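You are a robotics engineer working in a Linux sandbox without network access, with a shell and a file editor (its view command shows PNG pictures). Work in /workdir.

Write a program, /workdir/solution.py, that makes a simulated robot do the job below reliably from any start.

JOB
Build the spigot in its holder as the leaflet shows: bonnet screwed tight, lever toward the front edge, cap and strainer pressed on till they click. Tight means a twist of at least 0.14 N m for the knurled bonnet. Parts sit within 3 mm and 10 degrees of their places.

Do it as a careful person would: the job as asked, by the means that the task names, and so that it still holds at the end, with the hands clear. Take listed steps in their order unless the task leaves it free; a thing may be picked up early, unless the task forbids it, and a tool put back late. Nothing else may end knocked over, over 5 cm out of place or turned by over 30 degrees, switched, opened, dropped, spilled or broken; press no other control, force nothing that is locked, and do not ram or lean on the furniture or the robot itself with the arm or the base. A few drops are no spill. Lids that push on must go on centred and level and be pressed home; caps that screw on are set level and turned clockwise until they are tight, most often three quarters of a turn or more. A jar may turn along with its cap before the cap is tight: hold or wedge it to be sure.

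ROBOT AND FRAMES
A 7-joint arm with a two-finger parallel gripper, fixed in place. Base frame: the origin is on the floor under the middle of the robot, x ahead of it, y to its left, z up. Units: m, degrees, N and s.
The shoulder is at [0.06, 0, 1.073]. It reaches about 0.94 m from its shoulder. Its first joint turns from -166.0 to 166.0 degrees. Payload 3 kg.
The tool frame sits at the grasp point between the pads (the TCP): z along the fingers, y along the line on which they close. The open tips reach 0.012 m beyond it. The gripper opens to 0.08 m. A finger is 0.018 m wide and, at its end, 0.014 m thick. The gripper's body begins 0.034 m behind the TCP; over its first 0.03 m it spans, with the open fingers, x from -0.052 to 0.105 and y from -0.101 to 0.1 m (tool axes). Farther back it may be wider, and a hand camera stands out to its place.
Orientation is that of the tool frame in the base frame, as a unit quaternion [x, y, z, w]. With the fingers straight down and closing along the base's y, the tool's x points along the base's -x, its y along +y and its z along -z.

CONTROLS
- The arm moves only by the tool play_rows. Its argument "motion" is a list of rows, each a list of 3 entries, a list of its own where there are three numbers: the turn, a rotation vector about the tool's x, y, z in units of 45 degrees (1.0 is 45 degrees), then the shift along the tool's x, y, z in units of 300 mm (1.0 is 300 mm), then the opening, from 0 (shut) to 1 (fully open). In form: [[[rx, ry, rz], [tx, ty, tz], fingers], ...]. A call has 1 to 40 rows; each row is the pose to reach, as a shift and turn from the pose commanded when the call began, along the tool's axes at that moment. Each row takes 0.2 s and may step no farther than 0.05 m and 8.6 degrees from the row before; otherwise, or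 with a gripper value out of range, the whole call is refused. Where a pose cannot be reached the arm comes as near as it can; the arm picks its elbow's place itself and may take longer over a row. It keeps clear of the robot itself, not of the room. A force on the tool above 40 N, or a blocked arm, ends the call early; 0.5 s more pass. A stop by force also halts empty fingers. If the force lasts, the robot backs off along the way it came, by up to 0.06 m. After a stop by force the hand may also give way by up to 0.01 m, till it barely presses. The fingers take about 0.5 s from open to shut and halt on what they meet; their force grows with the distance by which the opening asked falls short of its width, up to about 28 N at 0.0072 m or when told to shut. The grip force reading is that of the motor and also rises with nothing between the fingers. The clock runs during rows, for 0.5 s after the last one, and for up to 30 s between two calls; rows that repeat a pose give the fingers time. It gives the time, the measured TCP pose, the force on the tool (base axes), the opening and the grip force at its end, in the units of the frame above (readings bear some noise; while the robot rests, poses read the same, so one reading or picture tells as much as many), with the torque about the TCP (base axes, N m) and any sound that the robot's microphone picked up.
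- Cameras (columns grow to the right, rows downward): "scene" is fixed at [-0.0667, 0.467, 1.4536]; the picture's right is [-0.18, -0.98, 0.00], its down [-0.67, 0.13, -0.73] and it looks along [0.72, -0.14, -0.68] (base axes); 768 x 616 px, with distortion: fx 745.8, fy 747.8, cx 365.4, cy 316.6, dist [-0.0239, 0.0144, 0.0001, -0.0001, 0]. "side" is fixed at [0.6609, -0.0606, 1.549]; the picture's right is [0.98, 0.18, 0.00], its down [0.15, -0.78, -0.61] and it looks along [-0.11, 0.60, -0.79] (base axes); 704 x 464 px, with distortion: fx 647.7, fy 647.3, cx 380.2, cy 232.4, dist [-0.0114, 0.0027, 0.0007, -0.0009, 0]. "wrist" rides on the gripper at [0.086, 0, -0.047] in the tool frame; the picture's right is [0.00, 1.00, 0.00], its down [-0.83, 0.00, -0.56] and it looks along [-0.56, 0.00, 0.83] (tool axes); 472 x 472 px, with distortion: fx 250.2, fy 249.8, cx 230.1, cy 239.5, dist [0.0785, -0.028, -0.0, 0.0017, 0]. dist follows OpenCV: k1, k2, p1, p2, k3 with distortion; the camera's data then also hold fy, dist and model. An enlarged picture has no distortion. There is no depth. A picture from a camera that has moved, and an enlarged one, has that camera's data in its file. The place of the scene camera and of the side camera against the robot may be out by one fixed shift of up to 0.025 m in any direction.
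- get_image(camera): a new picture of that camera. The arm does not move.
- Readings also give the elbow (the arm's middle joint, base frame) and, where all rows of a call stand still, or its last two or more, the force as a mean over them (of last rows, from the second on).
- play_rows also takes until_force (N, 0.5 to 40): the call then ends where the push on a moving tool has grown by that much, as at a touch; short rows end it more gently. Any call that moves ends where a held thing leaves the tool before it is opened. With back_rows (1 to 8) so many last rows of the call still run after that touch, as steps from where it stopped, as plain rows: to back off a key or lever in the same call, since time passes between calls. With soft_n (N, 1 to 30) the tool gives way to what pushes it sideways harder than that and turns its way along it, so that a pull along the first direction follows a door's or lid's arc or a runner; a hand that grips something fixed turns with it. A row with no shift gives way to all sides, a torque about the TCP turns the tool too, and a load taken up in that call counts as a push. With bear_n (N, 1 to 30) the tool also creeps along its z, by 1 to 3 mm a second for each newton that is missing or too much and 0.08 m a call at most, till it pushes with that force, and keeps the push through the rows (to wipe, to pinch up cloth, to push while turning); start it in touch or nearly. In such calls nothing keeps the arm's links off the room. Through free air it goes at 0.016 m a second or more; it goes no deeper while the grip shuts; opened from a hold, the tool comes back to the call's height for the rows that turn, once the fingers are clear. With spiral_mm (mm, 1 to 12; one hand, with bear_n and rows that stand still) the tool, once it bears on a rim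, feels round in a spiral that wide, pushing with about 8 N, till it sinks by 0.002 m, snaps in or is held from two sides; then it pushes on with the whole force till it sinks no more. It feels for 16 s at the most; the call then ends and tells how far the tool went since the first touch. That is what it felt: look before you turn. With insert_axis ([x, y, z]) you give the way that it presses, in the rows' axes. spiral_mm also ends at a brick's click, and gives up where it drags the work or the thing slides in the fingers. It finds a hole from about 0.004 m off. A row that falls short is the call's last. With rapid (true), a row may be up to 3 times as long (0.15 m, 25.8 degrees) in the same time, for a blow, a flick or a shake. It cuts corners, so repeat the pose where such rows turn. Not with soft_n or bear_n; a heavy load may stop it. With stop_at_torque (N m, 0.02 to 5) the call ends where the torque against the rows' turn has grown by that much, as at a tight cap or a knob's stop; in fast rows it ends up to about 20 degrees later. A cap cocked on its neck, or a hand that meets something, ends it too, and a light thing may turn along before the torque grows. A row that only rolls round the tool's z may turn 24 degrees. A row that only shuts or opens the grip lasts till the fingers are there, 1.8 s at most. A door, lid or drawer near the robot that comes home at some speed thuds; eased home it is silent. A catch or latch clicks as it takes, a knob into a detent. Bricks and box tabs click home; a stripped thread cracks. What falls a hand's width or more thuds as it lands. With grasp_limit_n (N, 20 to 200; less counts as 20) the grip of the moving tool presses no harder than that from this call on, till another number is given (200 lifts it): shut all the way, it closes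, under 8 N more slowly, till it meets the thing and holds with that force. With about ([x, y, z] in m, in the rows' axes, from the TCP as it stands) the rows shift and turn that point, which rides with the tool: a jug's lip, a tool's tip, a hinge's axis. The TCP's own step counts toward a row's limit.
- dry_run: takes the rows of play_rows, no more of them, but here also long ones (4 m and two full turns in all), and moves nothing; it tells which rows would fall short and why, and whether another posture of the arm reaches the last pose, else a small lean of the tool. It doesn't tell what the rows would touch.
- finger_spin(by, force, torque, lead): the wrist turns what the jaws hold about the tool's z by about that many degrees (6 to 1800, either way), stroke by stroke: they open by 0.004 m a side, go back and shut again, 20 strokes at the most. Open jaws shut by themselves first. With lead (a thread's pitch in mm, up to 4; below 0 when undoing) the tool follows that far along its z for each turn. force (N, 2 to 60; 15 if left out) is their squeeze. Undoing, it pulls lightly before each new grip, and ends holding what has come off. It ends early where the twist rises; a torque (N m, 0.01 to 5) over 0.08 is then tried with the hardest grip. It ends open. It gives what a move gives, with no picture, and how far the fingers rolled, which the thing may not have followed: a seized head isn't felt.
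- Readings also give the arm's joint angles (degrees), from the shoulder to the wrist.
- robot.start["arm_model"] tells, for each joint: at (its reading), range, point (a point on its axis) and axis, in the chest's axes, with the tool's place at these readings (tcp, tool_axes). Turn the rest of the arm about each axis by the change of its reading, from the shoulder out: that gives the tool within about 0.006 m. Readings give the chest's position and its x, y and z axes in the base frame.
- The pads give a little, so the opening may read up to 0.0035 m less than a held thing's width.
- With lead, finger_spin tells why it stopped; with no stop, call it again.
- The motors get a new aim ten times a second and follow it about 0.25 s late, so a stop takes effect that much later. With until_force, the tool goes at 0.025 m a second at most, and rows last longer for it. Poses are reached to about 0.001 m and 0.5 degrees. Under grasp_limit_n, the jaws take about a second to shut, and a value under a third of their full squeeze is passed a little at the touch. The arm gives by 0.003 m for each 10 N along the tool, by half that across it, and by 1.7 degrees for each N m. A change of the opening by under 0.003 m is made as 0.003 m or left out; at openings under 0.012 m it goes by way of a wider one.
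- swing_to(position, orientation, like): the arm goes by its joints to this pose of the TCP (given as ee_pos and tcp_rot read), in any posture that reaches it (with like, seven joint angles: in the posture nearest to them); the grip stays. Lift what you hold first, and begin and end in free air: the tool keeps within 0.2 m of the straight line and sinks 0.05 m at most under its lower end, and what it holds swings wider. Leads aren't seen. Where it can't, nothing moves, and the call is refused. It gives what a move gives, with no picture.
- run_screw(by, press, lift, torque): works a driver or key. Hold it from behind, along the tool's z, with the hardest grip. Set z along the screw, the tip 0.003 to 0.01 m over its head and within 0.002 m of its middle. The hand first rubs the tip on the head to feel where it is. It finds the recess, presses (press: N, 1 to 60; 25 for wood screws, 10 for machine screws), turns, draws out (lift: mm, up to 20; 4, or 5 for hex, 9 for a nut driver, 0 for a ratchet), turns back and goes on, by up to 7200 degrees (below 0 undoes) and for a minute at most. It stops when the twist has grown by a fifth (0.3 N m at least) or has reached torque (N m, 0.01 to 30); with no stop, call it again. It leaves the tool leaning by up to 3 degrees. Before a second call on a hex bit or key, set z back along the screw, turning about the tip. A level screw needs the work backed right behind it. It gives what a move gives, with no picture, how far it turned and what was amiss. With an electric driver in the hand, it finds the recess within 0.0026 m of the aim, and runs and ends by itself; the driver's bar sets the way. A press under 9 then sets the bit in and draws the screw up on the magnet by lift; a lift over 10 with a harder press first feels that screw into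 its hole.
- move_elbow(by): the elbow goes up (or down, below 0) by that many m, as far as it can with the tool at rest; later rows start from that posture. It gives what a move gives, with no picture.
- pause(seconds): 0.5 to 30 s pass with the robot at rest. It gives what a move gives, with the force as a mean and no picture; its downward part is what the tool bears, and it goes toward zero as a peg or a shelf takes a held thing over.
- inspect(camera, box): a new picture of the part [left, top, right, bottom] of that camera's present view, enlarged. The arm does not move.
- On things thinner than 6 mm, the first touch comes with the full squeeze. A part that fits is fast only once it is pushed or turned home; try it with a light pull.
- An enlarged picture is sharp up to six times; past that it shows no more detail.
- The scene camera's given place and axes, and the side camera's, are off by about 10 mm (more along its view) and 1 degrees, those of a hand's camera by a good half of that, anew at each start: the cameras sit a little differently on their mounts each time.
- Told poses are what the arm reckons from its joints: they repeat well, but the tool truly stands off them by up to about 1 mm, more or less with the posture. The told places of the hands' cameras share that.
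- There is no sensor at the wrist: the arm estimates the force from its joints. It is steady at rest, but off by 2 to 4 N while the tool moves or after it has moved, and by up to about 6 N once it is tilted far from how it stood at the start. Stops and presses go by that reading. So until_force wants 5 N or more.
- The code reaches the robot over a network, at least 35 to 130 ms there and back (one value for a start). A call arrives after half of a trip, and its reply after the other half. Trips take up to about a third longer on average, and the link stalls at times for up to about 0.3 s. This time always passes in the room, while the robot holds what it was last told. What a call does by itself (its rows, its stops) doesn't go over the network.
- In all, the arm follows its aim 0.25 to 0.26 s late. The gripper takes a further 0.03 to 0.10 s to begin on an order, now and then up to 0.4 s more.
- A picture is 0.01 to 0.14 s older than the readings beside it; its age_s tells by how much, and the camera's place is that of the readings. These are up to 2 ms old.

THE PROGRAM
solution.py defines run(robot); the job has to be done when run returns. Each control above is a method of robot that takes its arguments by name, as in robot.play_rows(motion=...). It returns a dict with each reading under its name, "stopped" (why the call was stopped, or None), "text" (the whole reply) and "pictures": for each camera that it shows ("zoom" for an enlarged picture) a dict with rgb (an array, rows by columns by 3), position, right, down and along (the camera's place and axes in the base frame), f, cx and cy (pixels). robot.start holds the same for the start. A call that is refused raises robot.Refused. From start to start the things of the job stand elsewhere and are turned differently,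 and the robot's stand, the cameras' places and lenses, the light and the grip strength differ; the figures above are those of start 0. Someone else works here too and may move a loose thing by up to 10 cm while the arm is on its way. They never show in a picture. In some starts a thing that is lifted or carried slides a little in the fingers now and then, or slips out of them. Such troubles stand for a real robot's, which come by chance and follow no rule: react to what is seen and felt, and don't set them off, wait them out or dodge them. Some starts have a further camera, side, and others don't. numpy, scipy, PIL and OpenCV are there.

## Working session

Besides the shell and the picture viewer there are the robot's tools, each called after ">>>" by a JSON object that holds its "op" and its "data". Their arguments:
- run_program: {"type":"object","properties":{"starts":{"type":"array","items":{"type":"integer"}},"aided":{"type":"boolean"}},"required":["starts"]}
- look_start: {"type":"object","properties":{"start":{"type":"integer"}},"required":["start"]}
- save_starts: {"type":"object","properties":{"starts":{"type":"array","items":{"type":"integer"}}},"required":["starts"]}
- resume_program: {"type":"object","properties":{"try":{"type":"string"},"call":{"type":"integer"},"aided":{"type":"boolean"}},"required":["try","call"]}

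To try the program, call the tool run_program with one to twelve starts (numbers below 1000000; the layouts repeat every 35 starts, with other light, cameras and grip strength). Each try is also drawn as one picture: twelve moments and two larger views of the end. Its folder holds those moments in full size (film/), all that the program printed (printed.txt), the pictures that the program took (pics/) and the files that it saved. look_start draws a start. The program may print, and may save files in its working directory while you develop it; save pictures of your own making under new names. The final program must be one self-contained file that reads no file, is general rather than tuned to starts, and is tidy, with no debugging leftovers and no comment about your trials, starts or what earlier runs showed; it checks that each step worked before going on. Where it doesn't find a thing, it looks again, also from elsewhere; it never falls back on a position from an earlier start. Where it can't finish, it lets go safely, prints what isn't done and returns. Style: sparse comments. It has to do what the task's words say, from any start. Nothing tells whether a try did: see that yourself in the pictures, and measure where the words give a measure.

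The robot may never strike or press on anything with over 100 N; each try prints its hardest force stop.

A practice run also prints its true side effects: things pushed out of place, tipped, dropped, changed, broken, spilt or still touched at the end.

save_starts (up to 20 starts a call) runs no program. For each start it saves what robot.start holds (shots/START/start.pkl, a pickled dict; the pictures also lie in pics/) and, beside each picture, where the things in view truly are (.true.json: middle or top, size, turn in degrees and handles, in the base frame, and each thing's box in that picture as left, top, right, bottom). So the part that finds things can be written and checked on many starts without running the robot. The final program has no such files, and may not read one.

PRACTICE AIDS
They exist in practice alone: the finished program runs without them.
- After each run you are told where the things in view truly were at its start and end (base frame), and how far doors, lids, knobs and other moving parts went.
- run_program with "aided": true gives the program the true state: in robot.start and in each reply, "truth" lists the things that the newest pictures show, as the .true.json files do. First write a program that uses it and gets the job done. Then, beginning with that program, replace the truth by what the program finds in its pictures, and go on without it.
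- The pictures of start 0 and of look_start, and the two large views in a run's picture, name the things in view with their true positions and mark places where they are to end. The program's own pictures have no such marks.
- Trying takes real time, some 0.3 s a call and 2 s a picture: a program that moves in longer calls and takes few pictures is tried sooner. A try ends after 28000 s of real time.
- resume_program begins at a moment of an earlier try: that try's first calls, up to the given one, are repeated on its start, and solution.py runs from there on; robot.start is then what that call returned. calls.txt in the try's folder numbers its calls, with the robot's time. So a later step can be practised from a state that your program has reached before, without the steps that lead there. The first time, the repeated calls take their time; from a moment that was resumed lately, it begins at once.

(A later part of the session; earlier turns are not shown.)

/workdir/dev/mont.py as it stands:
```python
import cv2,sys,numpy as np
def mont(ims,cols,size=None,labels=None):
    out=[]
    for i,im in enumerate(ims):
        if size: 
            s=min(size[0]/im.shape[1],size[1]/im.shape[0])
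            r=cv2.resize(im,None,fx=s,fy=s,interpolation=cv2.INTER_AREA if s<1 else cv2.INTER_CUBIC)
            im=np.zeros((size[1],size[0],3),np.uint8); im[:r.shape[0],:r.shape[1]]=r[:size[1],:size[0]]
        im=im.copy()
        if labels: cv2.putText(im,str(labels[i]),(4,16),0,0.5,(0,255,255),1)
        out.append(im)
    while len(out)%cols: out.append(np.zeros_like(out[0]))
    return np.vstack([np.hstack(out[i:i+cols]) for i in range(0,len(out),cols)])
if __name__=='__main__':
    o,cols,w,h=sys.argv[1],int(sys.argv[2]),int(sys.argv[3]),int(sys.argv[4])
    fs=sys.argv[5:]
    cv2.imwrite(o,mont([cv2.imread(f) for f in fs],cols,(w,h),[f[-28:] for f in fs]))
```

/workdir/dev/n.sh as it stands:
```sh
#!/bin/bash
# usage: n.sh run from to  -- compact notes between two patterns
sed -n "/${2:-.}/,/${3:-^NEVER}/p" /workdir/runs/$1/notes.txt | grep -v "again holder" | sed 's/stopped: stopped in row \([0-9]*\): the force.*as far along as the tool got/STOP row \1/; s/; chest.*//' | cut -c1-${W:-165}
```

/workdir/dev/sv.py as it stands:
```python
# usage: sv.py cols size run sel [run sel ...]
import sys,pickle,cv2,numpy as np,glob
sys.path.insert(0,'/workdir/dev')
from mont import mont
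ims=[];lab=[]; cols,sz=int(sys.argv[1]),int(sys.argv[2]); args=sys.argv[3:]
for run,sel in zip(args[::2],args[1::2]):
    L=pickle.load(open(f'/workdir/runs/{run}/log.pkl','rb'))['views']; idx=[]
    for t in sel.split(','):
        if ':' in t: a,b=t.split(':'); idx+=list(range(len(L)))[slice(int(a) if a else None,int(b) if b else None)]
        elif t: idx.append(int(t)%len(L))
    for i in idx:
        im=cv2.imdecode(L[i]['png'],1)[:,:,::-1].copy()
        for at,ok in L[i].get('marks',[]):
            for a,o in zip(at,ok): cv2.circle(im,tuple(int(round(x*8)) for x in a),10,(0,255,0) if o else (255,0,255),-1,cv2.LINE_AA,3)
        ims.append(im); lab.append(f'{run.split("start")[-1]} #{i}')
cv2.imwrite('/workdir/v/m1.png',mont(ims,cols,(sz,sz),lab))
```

```bash
cd /workdir; cat src/i_bench.py; cat dev/t39.py; cat dev/st.py
```

```text
# ---------------------------------------------------------------- looking about

class Unfinished(Exception):
    """The job can't go on."""


    """A step went wrong and is worth another try."""


FOUND = 0.45    # the share of a thing's edges that a picture must show
COLOURS = dict(seal=(1.5, 1.1), cap=(0.1, -0.3), gasket=(-0.45, -0.25), grey=(0.15, 0.07), rest=(0.95, 0.42))


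class Bench:
    """Looks the bench over and keeps track of what is where."""

    def __init__(self, robot):
        self.arm = Arm(robot)
        self.room = Room(self.arm.joints)
        self.poses = self.room.poses
        self.built, self.doubts, self.fallen, self.last_seen = [], [], set(), {}
        self.holding, self.held = None, None

    def aimed(self, point, distance, roll, tilt):
        """The tool pose whose camera looks at a point from a distance, with the last joint near roll."""
        T = turn(Z, heading(point - self.arm.joints.shoulder) - roll) @ DOWN @ turn(Y, tilt)
        camera = T @ MOUNT
        return shift(*(point - distance * camera[:3, 2] - camera[:3, 3])) @ T

    def parking(self):
        """An easy pose for the arm, high over the bench."""
        shoulder = self.arm.joints.shoulder
        return shift(*shoulder[:2], TABLE + 310) @ turn(Z, heading(self.poses["holder"][:3, 3] - shoulder)) @ shift(500) @ turn(Z, 45) @ DOWN

    def soar(self, goal):
        """Goes up above all that stands on the bench, and on to a pose there."""
        arm = self.arm
        arm.move(shift(z=max(TABLE + 310 - arm.aim[2, 3], 0)) @ arm.aim, 40)
        arm.swing(goal)

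    def go(self, goal):
        """Travels to a pose; where the arm gets stuck, it begins afresh from high up. False if it doesn't get there."""
        arm = self.arm
        for retry in False, True:
            load = apply(self.held, skin_of(self.holding)) if self.holding else None
            way = self.room.route(arm.aim, goal, max(arm.opening, arm.asked), load)
            if way is None: note("   no route", arm.aim, goal)
            if way is None:
                break
            stopped = arm.travel(way)
            if near(arm.tool, goal, 4, 2):
                return True
            note("   stuck", stopped, arm.tool, goal, arm.reply["joint angles"])
            if retry or "held thing" in str(stopped):
                break
            self.soar(self.parking())
        return False

    def overlook(self, point, tilts=(34, 42, 50, 58, 66), rolls=(-160, -130)):
        """A wide picture of the bench round a point, from above all that stands there; None if out of reach."""
        arm = self.arm
        goals = [self.aimed(point, 405 / np.cos(np.radians(tilt - 34)), roll, tilt) for tilt in tilts for roll in rolls]
        for goal, slack in zip(goals, arm.joints.solve(goals)[0]):
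            if slack > 12:
                arm.asked = 80
                if not ("leaflet" in self.poses and self.go(goal)):
                    self.soar(goal)
                return arm.look(point, 2000)
        return None

    def others(self, name):
        things = [(shape_of(other), T) for other, T in self.poses.items() if other != name]
        if self.holding not in (None, name):
            things.append((SHAPES[self.holding], self.arm.tool @ self.held))
        return things

    def sight(self, name, T, size=None):
        """A close picture of a thing, which knows what may hide parts of it."""
        shape = shape_of(name)
        middle = apply(T, shape.middle)
        view = self.arm.look(middle, size or min(2 * shape.radius + 14, 190))
        view.screens = [(finger_shape(self.arm.opening), view.tool, 0.3)]
        view.screens += [(other, P, -0.1) for other, P in self.others(name)
                         if norm(apply(P, other.middle) - middle) < other.radius + shape.radius + 40]
        note("   sight", name, view, [(shape, T)])
        return view

    def likeness(self, name, T, view, least=0.1):
        """How much of a part's near side has the part's colour in a view; 0 if less than the share least is in sight."""
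        shape, points = SHAPES[name], apply(T, skin_of(name))
        facing = shape.distance(apply(inv(T), points - unit(view.eye - points))) < -0.4
        near = points[facing & ~hidden(points, view.eye, [(shape, T, -0.3)])]
        seen = near[view.inside(view.project(near)) & ~hidden(near, view.eye, view.screens)]
        tint = np.transpose([sample(channel, view.project(seen)) for channel in tints(view)[:2]]) - self.bench[:2]
        colours = np.array(list(COLOURS))[norm(tint[:, None] - list(COLOURS.values()), axis=2).argmin(1)]
        return np.mean(colours == (name if name in COLOURS else "grey")) if len(seen) > least * len(near) else 0

    def credible(self, name, T, score, view, least=0.1):
        """Glossy parts mirror other colours, so the better the edges fit, the less is asked of the colour."""
        return score > 0.36 and self.likeness(name, T, view, least) > np.clip(1.1 - score, 0.3, 0.6)

    def vantage_points(self):
        """Where the holder seems to be in the fixed cameras' pictures, and then all round the robot."""
        shoulder = self.arm.joints.shoulder
        for camera, picture in self.arm.robot.start["pictures"].items():
            if camera != "wrist":
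                yield from holder_spots(View(picture, told_pose(picture)), shoulder)[:2]
        for bearing in (0, 45, 90, -45, -90):
            yield apply(turn(Z, bearing), 600 * X) + (shoulder[0], shoulder[1], TABLE)

    def find_holder(self):
        for point in self.vantage_points():
            overview = self.overlook(point, (58, 50, 66, 42, 34))
            for spot in holder_spots(overview, self.arm.joints.shoulder)[:2] if overview else ():
                view = self.sight("holder", shift(*spot), 190)
                guesses = [shift(*spot) @ turn(Z, yaw) for yaw in range(0, 180, 10)]
                T, score = search(SHAPES["holder"], guesses, [view], (30, 30, 0), 3, (30, 30, 10, 1, 1, 20))
                note("holder", T, score)
                if score > 0.55:
                    self.poses["holder"] = arrow_first(view, T)
                    self.sightings, self.pads, self.leaflet_score = [(view, self.poses["holder"])], [], 0.3
                    self.learn_camera()
                    overview.pose = self.arm.camera(overview.tool)
                    self.bench = bench_tints(overview, self.poses["holder"])
                    note("bench", self.bench * 10)
                    return self.note_leaflet(overview)
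        raise Unfinished("the holder was not found")

    def learn_camera(self):
        """Works out how the wrist camera sits on its mount from the open fingers and the views of the holder so far."""
        arm = self.arm
        if not self.pads:
            views = [arm.look(apply(arm.tool, (5, y, -4)), 52) for y in (-50, 50)]
            T, score = search(SHAPES["pads"], [arm.tool], views, (15, 15, 15), 1.5, (10, 10, 10, 1, 1, 1))
            self.pads = [(view, T) for view in views] * bool(score > 0.6)
        arm.eye_error, self.poses["holder"], misfit = calibrate(self.sightings, self.pads, self.poses["holder"])
        self.room.level = self.poses["holder"][2, 3]
        note("calibration", len(self.sightings), len(self.pads), arm.eye_error, self.poses["holder"], misfit)
        return misfit

    def circle(self, point, count):
        """Takes the camera round a point, and yields at so many places."""
        for roll, tilt, distance in (-150, 5, 190), (-60, 5, 180), (40, 5, 190), (-100, 10, 220), (0, 10, 230), (-150, 25, 200), (-20, 34, 260):
            goal, self.arm.asked = self.aimed(point, distance, roll, tilt), 80
            if count and self.room.gap([goal], 80) > 15 and self.go(goal):
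                count -= 1
                yield

    def circle_holder(self):
        """Close views of the holder from several sides make that exact."""
        for _ in self.circle(apply(self.poses["holder"], SHAPES["holder"].middle), 6):
            view = self.sight("holder", self.poses["holder"], 135)
            T, score = search(SHAPES["holder"], [self.poses["holder"]], [view], (6, 6, 4), 2, (10, 10, 10, 2, 2, 2), keep=2)
            if score > FOUND:
                self.sightings.append((view, T))
                if self.learn_camera() < 2.5 and len(self.sightings) > 3:
                    return
        raise Unfinished("the wrist camera could not be matched to the holder")

    def note_leaflet(self, overview):
        T, score = find_leaflet(overview, self.poses["holder"])
        if score > self.leaflet_score:
            self.poses["leaflet"], self.leaflet_score = T, score

    def note_bottles(self, overview):
        for place in find_bottles(overview, self.poses["holder"]):
            known = [name for name, T in self.poses.items() if "bottle" in name and norm(T[:3, 3] - place) < 30]
            self.poses[known[0] if known else f"bottle {place.round()}"] = shift(*place)

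    def find_rest(self, overview):
        """The rest, and whichever of its parts are still wanted and lie on it."""
        shape, centre = SHAPES["rest"], overview.on_level(overview.centre, self.room.level)
        slack, before = (10, 10, 0.3, 0, 0, 10), self.poses.get("rest")
        T = before
        if T is None or refine(shape, T, [overview], slack, (3, 1.5))[1] < FOUND:
            T = search(shape, [shift(*centre) @ turn(Z, a) for a in range(0, 180, 6)], [overview], (300, 300, 0), 5, slack)[0]
        view = self.sight("rest", T)
        view.screens = view.screens[:1]
        T, score = search(shape, [T], [view], (6, 6, 0), 2, slack)
        note("rest", T, score)
        if not self.credible("rest", T, score, view) or norm(T[:3, 3] - self.poses["holder"][:3, 3]) > 330:
            return
        redness = tints(view)[1]
        self.poses["rest"] = T = max((T, T @ turn(Z, 180)), key=lambda P: P[:3, 0] @ before[:3, 0] if before is not None else
                                     sample(redness, view.project(apply(P, 9.5 * RING + (0, 56, 17.2)))).mean())
        moved = before is not None and abs(T - before).max() > 3
        for name, places in ON_REST.items():
            if name not in self.poses or moved and name not in self.built and near(self.poses[name], before @ places[0], 40, 181):
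                view = self.sight(name, T @ places[0], 85)
                P, score = search(SHAPES[name], [T @ P for P in places], [view], (15, 15, 0), 1.5, (5, 5, 0.7, 3, 3, 3))
                note(name, "on rest", inv(T) @ P, score, view, [(SHAPES[name], P)])
                if score > FOUND and self.credible(name, P, score, view, 0.4):
                    self.poses[name] = P

    def fits(self, view, spot, names, extent):
        """For each way in which one of the named parts can lie, its best fit round a spot: (score, name, pose)."""
        foot = shift(spot[0], spot[1], self.room.level)
        for name in names:
            shape = SHAPES[name]
            for T in RESTING[name][:None if name in self.fallen else 1]:
                T = shift(*-apply(T, shape.middle) * (1, 1, 0)) @ T
                upright = abs(T[2, 2]) > 0.9
                yaws = range(0, (PARTS[name].period or 1) if upright else 360, 10)
                T, score = search(shape, [foot @ turn(Z, a) @ T for a in yaws], [view], (extent, extent, 0), 2, (10, 10, 0.7, 1, 1, 15))
                if score > 0.3 and upright and PARTS[name].period:
                    T, score = swivel(shape, T, [view], PARTS[name].period)
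                if self.credible(name, T, score, view, 0.5) and self.room.clearance(apply(T, skin_of(name)), ignore=("bench",)) > -3:
                    yield score, name, T

    def identify(self, spot, names):
        """Takes a close picture of a spot, and a second of what shows there, and notes which of the named parts it is."""
        for extent in (36, 16):
            view = self.sight("body", shift(spot[0], spot[1], self.room.level - 10), 150)
            score, name, T = max(self.fits(view, spot, names, extent), key=lambda fit: fit[0], default=(0, None, None))
            note("spot", inv(self.poses["holder"]) @ shift(*spot), name, score, view, [(SHAPES[name], T)] if name else [])
            if not name:
                return
            spot = apply(T, SHAPES[name].middle)
            if score > 0.72:
                break
        if score > FOUND:
            self.poses[name] = T

    def examine(self, name, spot):
        """Looks round a spot from several sides for a part that may lie anyhow and on anything. True if it is there."""
        shape, centre = SHAPES[name], np.r_[spot[:2], self.room.level]
        views = [self.sight(name, shift(*centre + 20 * Z - shape.middle), 170) for _ in self.circle(centre + 20 * Z, 3)]
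        screens, best, least = [view.screens for view in views], None, FOUND
        for view in views:
            view.screens = view.screens[:1]
        offsets = grid((36, 36, 60), 3) + 60 * Z
        room = np.min([offsets[:, 2]] + [other.distance(apply(inv(T), centre + offsets)) for other, T in self.others(name)], 0)
        guesses = [shift(*centre) @ R @ shift(*-shape.middle) for R in attitudes(name)]
        heights = [centre[2] - apply(T, shape.corners)[:, 2].min() for T in guesses]
        found = candidates(shape, [(T, offsets[(room > h / 2 - 1) & (room < h + 12)]) for T, h in zip(guesses, heights)], views, 3, 10)
        tips = [shift(*shape.middle) @ turn(tip) @ shift(*-shape.middle) for tip in grid((9, 9, 0), 4.5)]
        found = candidates(shape, [(T @ tip, grid((4, 4, 4), 1)) for T in found for tip in tips], views, 1, 14)
        for view, hiding in zip(views, screens):
            view.screens = hiding
        found = [refine(shape, T, views, (5, 5, 5, 12, 12, 12), (1.6, 1))[0] for T in found]
        for T in sorted(found, key=lambda T: -support(shape, T, views, reach=1))[:4]:
            T = swivel(shape, T, views, PARTS[name].period)[0]
            T = refine(shape, T, views, (3, 3, 3, 6, 6, 6), (1.6, 0.8))[0]
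            singles = [(*refine(shape, T, [view], (0.6, 0.6, 0.6, 1, 1, 1), (0.8, 0.4, 0.25)), view) for view in views]
            overlap = max(-3 - self.room.clearance(apply(T, skin_of(name)), ignore=(name,)), 0)
            score = np.mean(sorted(score * self.credible(name, P, score, view) for P, score, view in singles)[-2:]) - overlap / 25
            note('      try', T, np.array([10 * s[1] for s in singles]), np.array([10 * self.likeness(name, s[0], s[2]) for s in singles]), self.room.clearance(apply(T, skin_of(name)), ignore=(name,)))
            if score > least:
                best, least = T, score
        note("examined", name, inv(self.poses["holder"]) @ shift(*centre), best, least, *([views[0], [(shape, best)]] if best is not None else []))
        if best is not None:
            self.poses[name] = best
        return best is not None

    def missing(self):
        return [name for name in PARTS if name not in self.poses]

    def stations(self):
        points = apply(self.poses["holder"], [(140, -50, 0), (-200, -10, 0), (0, -140, 0), (0, 90, 0), (220, 40, 0)])
        return [(point, (-160, -130)) for point in points] + [(point, (-20, -60)) for point in points[:3]]

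    def scan(self, point, rolls, effort):
        """Looks for the missing parts round a point. Returns the spots where something else seems to lie."""
        overview, tried = self.overlook(point, rolls=rolls), []
        if not overview:
            return []
        self.note_leaflet(overview)
        self.note_bottles(overview)
        if any(name not in self.poses for name in ON_REST):
            self.find_rest(overview)
        while True:
            known = self.others(None) + [(finger_shape(80), overview.tool)]
            spots = part_spots(overview, self.poses["holder"], known, 0.004 if effort else 0.012)
            fresh = [spot for spot in spots if all(norm(spot - other) > 22 for other in tried)]
            if not fresh or not self.missing() or len(tried) > 8 + effort:
                return spots
            tried.append(fresh[0])
            self.identify(fresh[0], self.missing())

    def survey(self):
        """Looks the bench over on both sides of the holder, and from more places while a part is missing."""
        for k, station in enumerate(self.stations()):
            self.scan(*station, k)
            if k > 0 and not self.missing():
                return
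            if k > 1:
                self.fallen.update(self.missing())
        note("survey failed", self.missing())

    def hunt(self, name):
        """Looks for a part that has gone astray, first round where it was last seen. True if it is found."""
        last, examined = np.r_[self.last_seen.get(name, self.poses["holder"][:3, 3])[:2], self.room.level], []
        for k, station in enumerate([(last, (-160, -130))] + self.stations()):
            spots = self.scan(*station, k)[:3]
            if name in self.poses and (name not in self.fallen or self.examine(name, apply(self.poses.pop(name), SHAPES[name].middle))):
                return True
            if k > 1:
                self.fallen.add(name)
            spots += [last, self.poses["holder"][:3, 3]]
            spots += [apply(self.poses["rest"], y * Y) for y in (-56, 0, 56) if "rest" in self.poses]
            for spot in sorted(spots, key=lambda spot: norm(spot - last)) if name in self.fallen else ():
                if len(examined) < 14 and all(norm(spot - other) > 30 for other in examined):
                    examined.append(spot)
                    if self.examine(name, spot):
                        return True
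        return False
__name__='x'
exec(open('dev/t7.py').read())
rng=np.random.default_rng(1)
name=sys.argv[1]; way=int(sys.argv[2])
for s in map(int,sys.argv[3:]):
    room=layout(s); pl=Planner(room)
    for n,p in PARTS.items():
        seat=room.poses[p.base]@p.seat
        if n==name: break
        room.poses[n]=seat
    room.poses.pop(name,None); out=[]
    for k in range(4):
        while True:
            T=room.poses['holder']@shift(rng.uniform(-220,160),rng.uniform(-170,100))@turn(Z,rng.uniform(0,360))@RESTING[name][way]
            if room.clearance(apply(T,skin_of(name)),ignore=('bench',))>8: break
        room.poses[name]=T; log=''; pl.used=[]; t0=time.time()
        for step in range(4):
            r=pl.plan(name,room.poses[name],seat,DOWN)
            if r is not None:
                P=r.lying@r.grasp; del room.poses[name]; g=pl.deliver(name,seat,inv(r.grasp),r.width)[0]@r.grasp
                log+=f'{between(-Z,P[:3,2]):.0f}>{between(-Z,g[:3,2]):.0f}w{r.width:.0f}'; break
            r=pl.plan_aside(name,room.poses[name],DOWN)
            if r is None: log+='STUCK'; del room.poses[name]; break
            P=r.lying@r.grasp; del room.poses[name]; c,g,st=pl.leave(name,r.grasp,r.width,pl.free_spots(name)); room.poses[name]=st; pl.used.append(st); h=round(apply(g,SHAPES[name].corners)[:,2].min()-740)
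            log+=f'aside({between(-Z,P[:3,2]):.0f}>{between(-Z,(g@r.grasp)[:3,2]):.0f}w{r.width:.0f} z{st[2,2]:.0f} tip{between(g[:3,2],st[:3,2]):.0f} h{h}) '
        else: del room.poses[name]; log+='LOOP'
        out.append(log+' %.0fs'%(time.time()-t0))
    print(name,way,s,' | '.join(out),flush=True)
exec(open('dev/lib.py').read())
def note(*a): pass
def state(run, tag):
    d=pickle.load(open(f'runs/{run}/state_{tag}.pkl','rb')); room=Room(Joints(d['start'])); room.level=d['level']; room.poses.update(d['poses']); return room
def at_view(run, i, tag='prepare'):
    room=state(run,tag); v=pickle.load(open(f'runs/{run}/log.pkl','rb'))['views'][i]; room.poses.clear(); room.poses.update(v['poses']); return room, v
```

```bash
cd /workdir; cat src/c_parts.py src/g_room.py
```

```text
# ---------------------------------------------------------------- the things of the job
# The holder's x runs from spout to shank and its y away from the front edge. Round parts lie along their z.

ALONG_X = turn(Y, 90)
FLOOR = 34.1
SHANK = shift(z=17.55) @ ALONG_X
RINGS = dict(seal=(5.46, 12.87, 2.35, 1.0), gasket=(8.4, 15.88, 3.05, 1.22))
ARROW = [(-19.2, -27, 56.3), (-6.05, -32.1, 56.3), (-6.05, -21.9, 56.3)]


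def holder_shape():
    s = Shape(3.0)
    w, l, top = 21.8, 33.83, 55.85
    s.box((-32, 32), (-56, 56), (0, 8))
    s.box((-w, w), (-l, l), (8, FLOOR))
    for j in (-1, 1):
        s.prism([(-FLOOR, j * l), (-top, j * l), (-top, j * 19.6), (2 - top, j * 17.6), (-FLOOR, j * 17.6)], -w, w, ALONG_X)
        s.line((-w, j * 19.6, top), (-w, j * l, top), (w, j * l, top), (w, j * 19.6, top), (-w, j * 19.6, top))
        s.line((-17.8, j * 17.6, top - 2), (17.8, j * 17.6, top - 2))
        s.line((-17.8, j * 17.6, FLOOR), (17.8, j * 17.6, FLOOR))
        s.line((-w, j * l, 8), (w, j * l, 8))
        s.line((j * w, -l, 8), (j * w, l, 8))
        s.line((j * w, -8.75, FLOOR), (j * w, 8.75, FLOOR))
        for i in (-1, 1):
            s.box((i * 17.8, i * w), (j * 8.75, j * 17.6), (FLOOR, top - 0.5))
            s.line((i * w, j * l, 8), (i * w, j * l, top))
            for x in (17.8, w):
                s.line((i * x, j * 8.75, FLOOR), (i * x, j * 8.75, top - 3))
            s.circle(3.16, 8.75, shift(i * 20.05, j * 45.05))
    s.line(*ARROW, ARROW[0])
    return s.finished((0, 0, 36))


def shank_shape():
    s = Shape(1.0)
    s.tube(0, 8.02, 27.05, 60.6, SHANK)
    s.tube(0, 6.5, 60, 62.1, SHANK, outlined=False)
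    for r, x in (8.02, 60.65), (6.53, 62.1):
        s.circle(r, x, SHANK)
    return s.finished(apply(SHANK, (0, 0, 58)))


def body_shape():
    s = Shape()
    s.add(shank_shape(), np.eye(4))
    s.tube(13.4, 17.05, 0.7, 35)
    s.tube(0, 16, 0, 2.5, outlined=False)
    s.tube(14.7, 16.7, 30, 35.55, outlined=False)
    s.tube(0, 8, 15, 24, SHANK, outlined=False)
    s.tube(0, 15.8, 24.1, 27.05, SHANK)
    s.tube(0, 7.5, -40, -16, SHANK)
    s.tube(0, 7.5, 3, 22, shift(x=-43), outlined=False)
    for r, z in (16.75, 35.55), (14.67, 35.55), (13.4, 34.2), (17.05, 0.7):
        s.circle(r, z)
    for x in (24.1, 27.05):
        s.circle(15.8, x, SHANK)
    return s.finished((0, 0, 25))


def liner_shape():
    s = Shape()
    s.tube(10.35, 13.02, 0.8, 29.5)
    for r, z in (13.02, 29.9), (11.2, 29.95), (10.35, 29.2), (13.02, 0.8), (11.2, 0.05), (10.35, 0.8):
        s.circle(r, z)
    for angle in (0, 90, 180, 270):
        s.port(13.02, 3.42, 15, angle)
    return s.finished((0, 0, 18))


def core_shape():
    s = Shape(1.0)
    s.tube(0, 10.02, 1, 29.9)
    s.tube(0, 5, 29.9, 44.35)
    s.box((-3.9, 3.9), (-2.8, 2.8), (44, 56.9))
    s.tube(0, 2.62, 56.9, 65.25)
    s.tube(0, 1.8, 65, 66.05, outlined=False)
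    for r, z in (10.02, 1), (9.7, 29.9), (5, 29.9), (5, 44.35), (2.62, 65.25), (1.8, 66.05):
        s.circle(r, z)
    for k in (-1, 1):
        a, b = 3.9 * k, 2.8 * k
        s.line((a, -b, 46), (a, -b, 56.9), (a, b, 56.9))
        s.line((a, b, 46), (a, b, 56.9), (-a, b, 56.9))
        s.port(10.02, 3.9, 14.9, 90 * k)
    return s.finished((0, 0, 35))


def ring_shape(name, width=99.0):
    """The rings are soft: between the fingers they are only so wide along their y."""
    inner, outer, half, lead = RINGS[name]
    squeeze = max(1 - width / 2 / outer, 0)
    s, T = Shape(), np.diag([1 + squeeze / 7, 1 - squeeze, 1, 1])
    s.lathe([(inner, lead - half), (inner + lead, -half), (outer, -half), (outer, half), (inner + lead, half), (inner, half - lead)], T)
    s.barrels += [(T, outer, -half, half)] * 3
    for k in (-1, 1):
        for r, z in (outer, half), (inner + lead, half), (inner, half - lead):
            s.circle(r, k * z, T)
    return s.finished((0, 0, 0))


def bonnet_shape():
    s = Shape()
    s.tube(5.53, 20.75, 12, 20.05)
    s.tube(17.5, 21, 0.2, 12)
    for r, z in (20.72, 20.05), (5.53, 20.05), (21, 0.3):
        s.circle(r, z)
    return s.finished((0, 0, 15))


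def lever_shape():
    s = Shape()
    s.box((-6, 6), (-51, -4), (0, 12))
    for k in (-1, 1):
        s.box((k * 4.5, k * 9.9), (-5, 5), (0, 12))
        s.prism([(-9.9, k * 3.4), (9.9, k * 3.4), (9.3, k * 6), (5.5, k * 9.8), (-5.5, k * 9.8), (-9.3, k * 6)], 0, 12)
    for z in (0.1, 12):
        for k in (-1, 1):
            s.line((k * 5.98, -48, z), (k * 5.98, -9.93, z), (k * 9.32, -6.6, z))
            s.line((k * 9.94, -4, z), (k * 9.94, 3, z))
            s.line((k * 3.4, -51.7, z), (k * 5.6, -49.6, z))
            s.line((k * 6, 8.9, z), (k * 9, 5.9, z))
        s.line((-2.5, -52.05, z), (2.5, -52.05, z))
        s.line((-3, 9.85, z), (3, 9.85, z))
    s.line((-4.47, -3.38, 12), (4.47, -3.38, 12), (4.47, 3.38, 12), (-4.47, 3.38, 12), (-4.47, -3.38, 12))
    return s.finished((0, -12, 9))


def cap_shape():
    s = Shape(1.0)
    s.tube(0, 8.52, 0.05, 12.4)
    s.lathe([(0, 12.4), (8.5, 12.4), (6, 14.9), (0, 14.9)])
    for r, z in (8.52, 0.05), (8.52, 12.4), (6, 14.9):
        s.circle(r, z)
    return s.finished((0, 0, 9))


def strainer_shape():
    s = Shape()
    s.tube(8.35, 11.48, 0.05, 16)
    s.tube(0, 10.52, 16, 37)
    s.lathe([(0, 37), (10.5, 37), (7.5, 40), (0, 40)])
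    for r, z in (11.45, 0), (9.67, 0), (8.35, 1.3), (11.45, 16), (7.55, 40):
        s.circle(r, z)
    return s.finished((0, 0, 14))


def rest_shape():
    s = Shape(4.0)
    s.box((-24, 24), (-80, 80), (0, 5))
    for z in (0, 5):
        s.line((-24, -80, z), (24, -80, z), (24, 80, z), (-24, 80, z), (-24, -80, z))
    s.tube(0, 8, 5, 12.5, shift(y=56), outlined=False)
    for k in (-1, 1):
        s.box((k * 3.7, k * 7.5), (-13.75, 13.75), (5, 13.5))
        s.box((-3.3, 3.3), (k * 13.5, k * 17), (5, 13))
        s.box((-13.5, 13.5), (k * 9.7 - 56, k * 12.8 - 56), (5, 10))
    return s.finished((0, 0, 5))


def bottle_shape():
    s = Shape(3.0)
    s.lathe([(0, 0), (29, 0), (29, 100), (17, 145), (0, 145)])
    s.circle(13.5, 145)
    return s.finished((0, 0, 70))


def leaflet_shape():
    """A wall that leans back from the leaflet's front edge."""
    s = Shape()
    s.prism([(0, -5), (-275, 175), (-275, 220), (0, 220)], -650, 260, ALONG_X)
    return s.finished((0, 0, 0))


def finger_shape(opening):
    s = Shape()
    for k in (-1, 1):
        y = opening / 2
        s.box((-9, 9), (k * y, k * (y + 14)), (-6, 12))
        s.prism([(6, k * (y + 7)), (6, k * (y + 15)), (40, k * (y + 27)), (40, k * (y + 12))], -10.5, 10.5, ALONG_X)
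    return s.finished((0, 0, 0))


def pad_shape():
    """The edges that the wrist camera sees of the open fingers."""
    s = Shape(0.8)
    for k in (-1, 1):
        s.line((7.5, k * 43, 10.68), (7.5, k * 50, 10.68))
        s.line((-9, k * 43.5, -5.5), (-9, k * 48, -5.5))
        s.line((8.73, k * 54.33, -4), (8.72, k * 54.26, 8))
        s.line((9, k * 49.36, -4), (8.72, k * 49.49, 8))
    return s.finished((0, 0, 0))


def hand_shape():
    s = Shape()
    s.prism([(17, -34), (28, -90), (-28, -90), (-17, -34)], -102, 102, turn(X, 90))
    s.box((-32, 32), (-102, 102), (-125, -90))
    s.box((-53, -20), (-22, 22), (-86, -42))
    s.box((76, 114), (-19, 19), (-83, -44))
    s.prism([(20, -82), (80, -58), (85, -80), (25, -104)], -10, 10, turn(X, 90))
    s.tube(0, 50, -290, -105, outlined=False)
    return s.finished((0, 0, -60))


SHAPES = dict(holder=holder_shape(), rest=rest_shape(), body=body_shape(), liner=liner_shape(), core=core_shape(),
              seal=ring_shape("seal"), bonnet=bonnet_shape(), lever=lever_shape(), cap=cap_shape(),
              gasket=ring_shape("gasket"), strainer=strainer_shape(),
              shank=shank_shape(), leaflet=leaflet_shape(), bottle=bottle_shape(), pads=pad_shape())


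# ---------------------------------------------------------------- keeping clear

HAND = hand_shape().skin(10)
FINGERS = finger_shape(20).skin(3.5)


def fingers(opening):
    return FINGERS + np.sign(FINGERS) * Y * (opening - 20) / 2


def shape_of(name):
    return SHAPES[name.split()[0]]


@cache
def skin_of(name):
    return SHAPES[name].skin(4)


class Room:
    """What stands where, and how near the robot comes to it."""

    def __init__(self, joints, level=TABLE, poses=()):
        self.joints, self.level, self.poses = joints, level, dict(poses)

    def copy(self):
        return Room(self.joints, self.level, self.poses)

    def clearance(self, points, radius=0.0, ignore=()):
        """The least gap between balls round points and the room, up to 30 mm."""
        least = 30 if "bench" in ignore else min(30, points[:, 2].min() - radius - self.level + 0.5)
        for name, T in self.poses.items():
            shape = shape_of(name)
            near = norm(points - apply(T, shape.middle), axis=1) < shape.radius + radius + max(least, 0)
            if name not in ignore and near.any():
                least = min(least, shape.distance(apply(inv(T), points[near])).min() - radius)
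        return least

    def gap(self, poses, opening, load=None, ignore=(), enough=0.5, spare=3):
        """The least gap between the room and the robot with its load, which is points in the tool's frame.

        With an opening of None the fingers don't count. Once the gap is below enough, it isn't worked out further.
        There is no gap unless the joints keep spare degrees from their limits."""
        poses, least = np.array(poses), 30
        for points, radius in (HAND, 3), (None if opening is None else fingers(opening), 0), (load, 0):
            if points is not None:
                placed = points @ poses[:, :3, :3].transpose(0, 2, 1) + poses[:, None, :3, 3]
                least = min(least, self.clearance(placed.reshape(-1, 3), radius, ignore))
            if least < enough:
                return least
        slack, joints, _ = self.joints.solve(poses)
        elbow, wrist, flange = joints[:, 3], joints[:, 4], poses[:, :3, 3] - 207 * poses[:, :3, 2]
        links = np.vstack([wrist + k * (elbow - wrist) for k in (0, 0.15, 0.3, 0.45, 0.6)] + [(wrist + flange) / 2])
        return min(least, self.clearance(links, 68, ignore)) if slack.min() > spare else -np.inf

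    def route(self, A, B, opening, load=None):
        """The lowest way from A to B that goes up, across and down with room to spare, or None."""
        need = max(min(self.gap([A, B], opening, load, enough=-3, spare=-2), 8) - 1.5, -3)
        for need, last, inward in (need, B, 0), (need, B @ shift(z=-40), 0), (need, B, 0.5), (min(need, 0.3), B, 0):
            for height in min(A[2, 3], last[2, 3]) + np.array([0, 15, 30, 50, 70, 90, 120, 160, 210, 280]):
                up, over = (shift(*max(height - T[2, 3], 0) * (Z + inward * unit((self.joints.shoulder - T[:3, 3]) * (1, 1, 0)))) @ T
                            for T in (A, last))
                across = [up] + self.joints.path(up, over, 15)
                ends = [T for a, b in ((A, up), (over, last), (last, B)) for T in self.joints.path(a, b, 15)]
                if self.gap(across, opening, load, enough=12) > 12 and self.gap(ends, opening, load, enough=need, spare=-2) > need:
                    legs = [self.joints.path(a, b, 30) for a, b in pairwise([A, up, over, last, B]) if not np.allclose(a, b)]
                    return [T for leg in legs for T in leg + leg[-1:]][:-1] or [B]
        return None
```

```bash
cd /workdir; W=220 dev/n.sh 059_start20 "DONE prepare" "END" | tail -40; ls runs/059_start20; for w in 3 1 2; do OMP_NUM_THREADS=1 timeout 170 python3 dev/t39.py body $w 20 3; done
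```

```text
c56 DONE prepare
c56 body plan lean 0 roll -140 G [-0.0 0.0 35.2 | z 0.000 -0.000 -1.000 yaw 165.0] 34.10
c58    stayed 0.29 [0.2, -0.1, -0.2] moved 0.79 [-2.1, -1.2, 0.9]
c58 body lies [222.5 602.9 739.6 | z -0.002 0.001 1.000 yaw -130.3] 0.80 change [-2.13 -1.14 0.94 | -0.1 -0.0 -0.1] #29
c58 body plan lean 0 roll -140 G [-0.0 0.0 35.2 | z 0.000 -0.000 -1.000 yaw 165.0] 34.10
c61    stayed 0.81 [-0.0, -0.3, 0.2] moved 0.81 [-0.0, -0.3, 0.2]
c61 body lies [222.3 603.1 739.8 | z -0.003 -0.000 1.000 yaw -130.3] 0.81 change [-0.03 -0.30 0.25 | 0.1 0.1 -0.0] #30
c65 in hand [0.1 -0.2 34.9 | z -0.003 0.000 -1.000 yaw 164.9] 0.72 change [0.0, -0.3, -0.3] [0.0, 0.2, -0.2] open 32.80 22.90 #31
c65 body deliver lean 0 roll 71 drop 0.0
c66    stopped: stopped in row 5: the held thing left the tool; the commanded pose is now the measured one [-0.5, 0.2, -0.6]
c66    stuck stopped in row 5: the held thing left the tool; the commanded pose is now the measured one [230.9 601.5 831.3 | z 0.002 0.000 -1.000 yaw 26.0] [439.0 576.6 846.2 | z 0.004 -0.001 -1.000 yaw 165.2] [45.9, 37.
c66 AGAIN the body has left the fingers
c69 spot [-175.00 -20.00 14.00 | 0.0 0.1 -0.4] body 0.73 #33
c77       try [260.8 557.6 774.4 | z -0.001 -0.003 -1.000 yaw -82.8] [7.0, 6.8, 5.4] [10.0, 9.9, 10.0] 0.12
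c77       try [260.8 557.6 774.4 | z -0.001 -0.003 -1.000 yaw -82.8] [7.0, 6.8, 5.4] [10.0, 9.9, 10.0] 0.12
c77       try [262.1 557.8 774.4 | z -0.077 -0.011 -0.997 yaw -82.8] [6.8, 5.9, 4.9] [10.0, 9.8, 10.0] -1.01
c77       try [262.1 557.8 774.4 | z -0.077 -0.011 -0.997 yaw -82.8] [6.8, 5.9, 4.9] [10.0, 9.8, 10.0] -1.01
c77 examined body [-171.84 2.97 0.16 | 0.0 0.1 -0.4] [260.8 557.6 774.4 | z -0.001 -0.003 -1.000 yaw -82.8] 0.69 #34
c77 blocker None
c77 FAILED Traceback (most recent call last):
  File "solution.py", line 2207, in run
    job.build()
    ~~~~~~~~~^^
  File "solution.py", line 2127, in build
    self.persist(self.fit, name)
    ~~~~~~~~~~~~^^^^^^^^^^^^^^^^
  File "solution.py", line 2096, in persist
    return step(*arguments)
  File "solution.py", line 2078, in fit
    self.make_room(name)
    ~~~~~~~~~~~~~~^^^^^^
  File "solution.py", line 2110, in make_room
    raise Unfinished(f"the {name} can't be reached")
<run_path>.Unfinished: the body can't be reached

c78 END cpu 148 real 543
calls.txt
film
film.png
log.pkl
notes.txt
pics
printed.txt
solution.py
state_prepare.pkl
state_survey.pkl
body 3 20 STUCK 2s | STUCK 2s | STUCK 2s | STUCK 2s
body 3 3 STUCK 2s | STUCK 2s | STUCK 2s | STUCK 2s
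body 1 20 STUCK 0s | aside(10>10w44 z0 tip0 h0) aside(30>41w44 z1 tip19 h1) 0>0w34 3s | aside(0>0w44 z0 tip0 h0) aside(20>51w44 z1 tip19 h0) 0>0w34 3s | STUCK 1s
body 1 3 aside(10>61w44 z1 tip19 h0) 0>0w34 1s | aside(10>61w44 z1 tip19 h0) 0>0w34 1s | STUCK 0s | aside(0>0w44 z0 tip0 h0) aside(38>33w44 z1 tip19 h0) 0>0w34 4s
body 2 20 STUCK 0s | aside(30>41w44 z1 tip19 h1) 0>0w34 1s | aside(20>51w44 z1 tip19 h0) 0>0w34 1s | STUCK 0s
body 2 3 aside(30>41w44 z1 tip19 h1) 0>0w34 1s | STUCK 0s | aside(30>60w44 z1 tip0 h0) 0>0w34 1s | aside(30>41w44 z1 tip19 h0) 0>0w34 1s
```

```bash
cd /workdir; python3 dev/sv.py 3 450 059_start20 33,34,35,36,29,31; cat src/b_shape.py | head -130; cat src/a_geom.py
```

```text
# ---------------------------------------------------------------- shapes

class Shape:
    """Convex solids, for hiding and clearance, and the edges that show in a picture."""

    def __init__(self, spacing=1.5):
        self.spacing = spacing
        self.solids, self.hulls, self.barrels = [], [], []
        self.points, self.tangents, self.corners = np.zeros((3, 0, 3))

    def _solid(self, outline, span, T):
        a = np.array(outline, float)
        d = np.roll(a, -1, 0) - a
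        n = unit(np.c_[d[:, 1], -d[:, 0]])
        n *= np.sign(np.sum(n * (a - a.mean(0))))
        keep = np.ones(len(a), bool) if span else (a[:, 0] > 0) | (d[:, 0] != 0)
        self.solids.append((inv(T), n[keep], np.sum(n * a, 1)[keep], span))
        if span:
            corners = [(x, y, z) for x, y in a for z in span]
        else:
            corners = [(r * np.cos(k * np.pi / 6), r * np.sin(k * np.pi / 6), z) for r, z in a for k in range(12)]
        self.hulls.append(apply(T, corners))
        self.corners = np.vstack(self.hulls)

    def lathe(self, outline, T=np.eye(4)):
        self._solid(outline, None, T)

    def tube(self, inner, outer, z0, z1, T=np.eye(4), outlined=True):
        self.lathe([(inner, z0), (outer, z0), (outer, z1), (inner, z1)], T)
        if outlined:
            self.barrels.append((T, outer, z0, z1))

    def prism(self, outline, z0, z1, T=np.eye(4)):
        self._solid(outline, (z0, z1), T)

    def box(self, x, y, z, T=np.eye(4)):
        self.prism([(x[0], y[0]), (x[1], y[0]), (x[1], y[1]), (x[0], y[1])], *sorted(z), T)

    def _edge(self, points, tangents, T):
        self.points = np.vstack([self.points, apply(T, points)])
        self.tangents = np.vstack([self.tangents, unit(tangents) @ T[:3, :3].T])

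    def circle(self, r, z, T=np.eye(4), arc=(0, 360)):
        n = max(4, int(np.radians(arc[1] - arc[0]) * max(round(r), 4) / self.spacing))
        a = np.radians(arc[0] + (arc[1] - arc[0]) * (np.arange(n) + 0.5) / n)
        self._edge(np.c_[r * np.cos(a), r * np.sin(a), np.full(n, z)], np.c_[-np.sin(a), np.cos(a), 0 * a], T)

    def line(self, *corners, T=np.eye(4)):
        for a, b in zip(np.array(corners[:-1], float), np.array(corners[1:], float)):
            n = max(3, int(norm(b - a) / self.spacing))
            self._edge(a + np.outer((np.arange(n) + 0.5) / n, b - a), np.tile(b - a, (n, 1)), T)

    def port(self, wall, r, z, angle):
        """The edge of a cross hole of radius r in a round wall."""
        a = (np.arange(14) + 0.5) * 2 * np.pi / 14
        y, x = r * np.cos(a), np.sqrt(wall ** 2 - (r * np.cos(a)) ** 2)
        self._edge(np.c_[x, y, z + r * np.sin(a)], np.c_[y * np.sin(a) / x, -np.sin(a), np.cos(a)], turn(Z, angle))

    def add(self, other, T):
        self.solids += [(P @ inv(T), *solid) for P, *solid in other.solids]
        self.barrels += [(T @ P, *barrel) for P, *barrel in other.barrels]
        self.hulls += [apply(T, hull) for hull in other.hulls]
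        self.corners = np.vstack(self.hulls)
        self._edge(other.points, other.tangents, T)

    def finished(self, middle=(0, 0, 0)):
        self.middle = np.array(middle, float)
        self.radius = norm(self.corners - self.middle, axis=1).max(initial=0)
        return self

    def distance(self, points):
        """Distance from the solids, negative inside; near corners it is a little short."""
        best = np.full(len(points), np.inf)
        for T, n, c, span in self.solids:
            p = apply(T, points)
            if span:
                d = np.maximum((n @ p[:, :2].T - c[:, None]).max(0), np.maximum(span[0] - p[:, 2], p[:, 2] - span[1]))
            else:
                d = (n @ np.array([np.hypot(p[:, 0], p[:, 1]), p[:, 2]]) - c[:, None]).max(0)
            best = np.minimum(best, d)
        return best

    def skin(self, step):
        """Points on the surface, about step apart."""
        lo, hi = self.corners.min(0), self.corners.max(0)
        points = (lo + hi) / 2 + grid((hi - lo) / 2 + step, step)
        points = points[abs(self.distance(points)) < 0.55 * step]
        for _ in range(3):
            slope = np.transpose([self.distance(points + e) - self.distance(points - e) for e in 0.01 * np.eye(3)])
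            points = points - unit(slope) * self.distance(points)[:, None]
        rails = [np.linspace(a, b, int(2 * norm(b - a) / step) + 2) for a, b in self.corners.reshape(-1, 2, 3)]
        return np.vstack([points, *rails])

    def edges(self, eye):
        """Edge points and tangents, with the outlines of round walls as seen from eye."""
        points, tangents = [self.points], [self.tangents]
        for T, r, z0, z1 in self.barrels:
            e = apply(inv(T), eye)
            if np.hypot(e[0], e[1]) > 1.5 * r:
                n = max(3, int((z1 - z0) / self.spacing))
                z = z0 + (z1 - z0) * (np.arange(n) + 0.5) / n
                for side in (-1, 1):
                    a = np.arctan2(e[1], e[0]) + side * np.arccos(r / np.hypot(e[0], e[1]))
                    points.append(apply(T, np.c_[np.full(n, r * np.cos(a)), np.full(n, r * np.sin(a)), z]))
                    tangents.append(np.tile(T[:3, 2], (n, 1)))
        return np.vstack(points), np.vstack(tangents)


RAY = np.r_[0.5, 1, 1.6, np.arange(2.5, 30, 1.5), np.arange(30, 80, 3)]


def hidden(points, eye, things):
    """Which points lie behind one of things, a list of (shape, pose, margin)."""
    rays = points[:, None] + unit(eye - points)[:, None] * RAY[:, None]
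    out = np.zeros(len(points), bool)
    for shape, T, margin in things:
        left = np.flatnonzero(~out)
        d = shape.distance(apply(inv(T), rays[left].reshape(-1, 3))).reshape(len(left), len(RAY))
        out[left] = (d < margin).any(1)
    return out

"""Builds the crock spigot in its holder. Lengths are in mm and angles in degrees; poses are 4x4 matrices."""
from contextlib import suppress
from functools import cache
from itertools import chain, pairwise
from typing import NamedTuple

import cv2
import numpy as np
from numpy.linalg import inv, norm
from scipy.optimize import least_squares
from scipy.spatial import cKDTree
from scipy.spatial.transform import Rotation

TABLE = 740.0
X, Y, Z = np.eye(3)


# ---------------------------------------------------------------- poses

def shift(x=0.0, y=0.0, z=0.0):
    T = np.eye(4)
    T[:3, 3] = x, y, z
    return T


def turn(axis, angle=1.0):
    T = np.eye(4)
    T[:3, :3] = cv2.Rodrigues(np.radians(np.asarray(axis, float) * angle))[0]
    return T


def frame(axes, origin):
    T = shift(*origin)
    T[:3, :3] = axes
    return T


def apply(T, points):
    return np.asarray(points, float) @ T[:3, :3].T + T[:3, 3]


def unit(v):
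    return v / np.maximum(norm(v, axis=-1, keepdims=True), 1e-9)


def rotvec(T):
    return Rotation.from_matrix(T[:3, :3]).as_rotvec(degrees=True)


def heading(v):
    return np.degrees(np.arctan2(v[1], v[0]))


def wrap(angle, period=360.0):
    return (angle + period / 2) % period - period / 2


def between(a, b):
    return np.degrees(np.arccos(np.clip(unit(a) @ unit(b), -1, 1)))


def near(A, B, distance, angle):
    return norm((A - B)[:3, 3]) < distance and norm(rotvec(A @ inv(B))) < angle


def nudge(T, step, about):
    """T shifted by step[:3] and turned by step[3:] about a point, in the outer frame."""
    return shift(*(about + step[:3])) @ turn(step[3:]) @ shift(*-about) @ T


def grid(extent, step):
    axes = [np.arange(-int(e / step), int(e / step) + 1) * step for e in extent]
    return np.stack(np.meshgrid(*axes), -1).reshape(-1, 3).astype(float)
```

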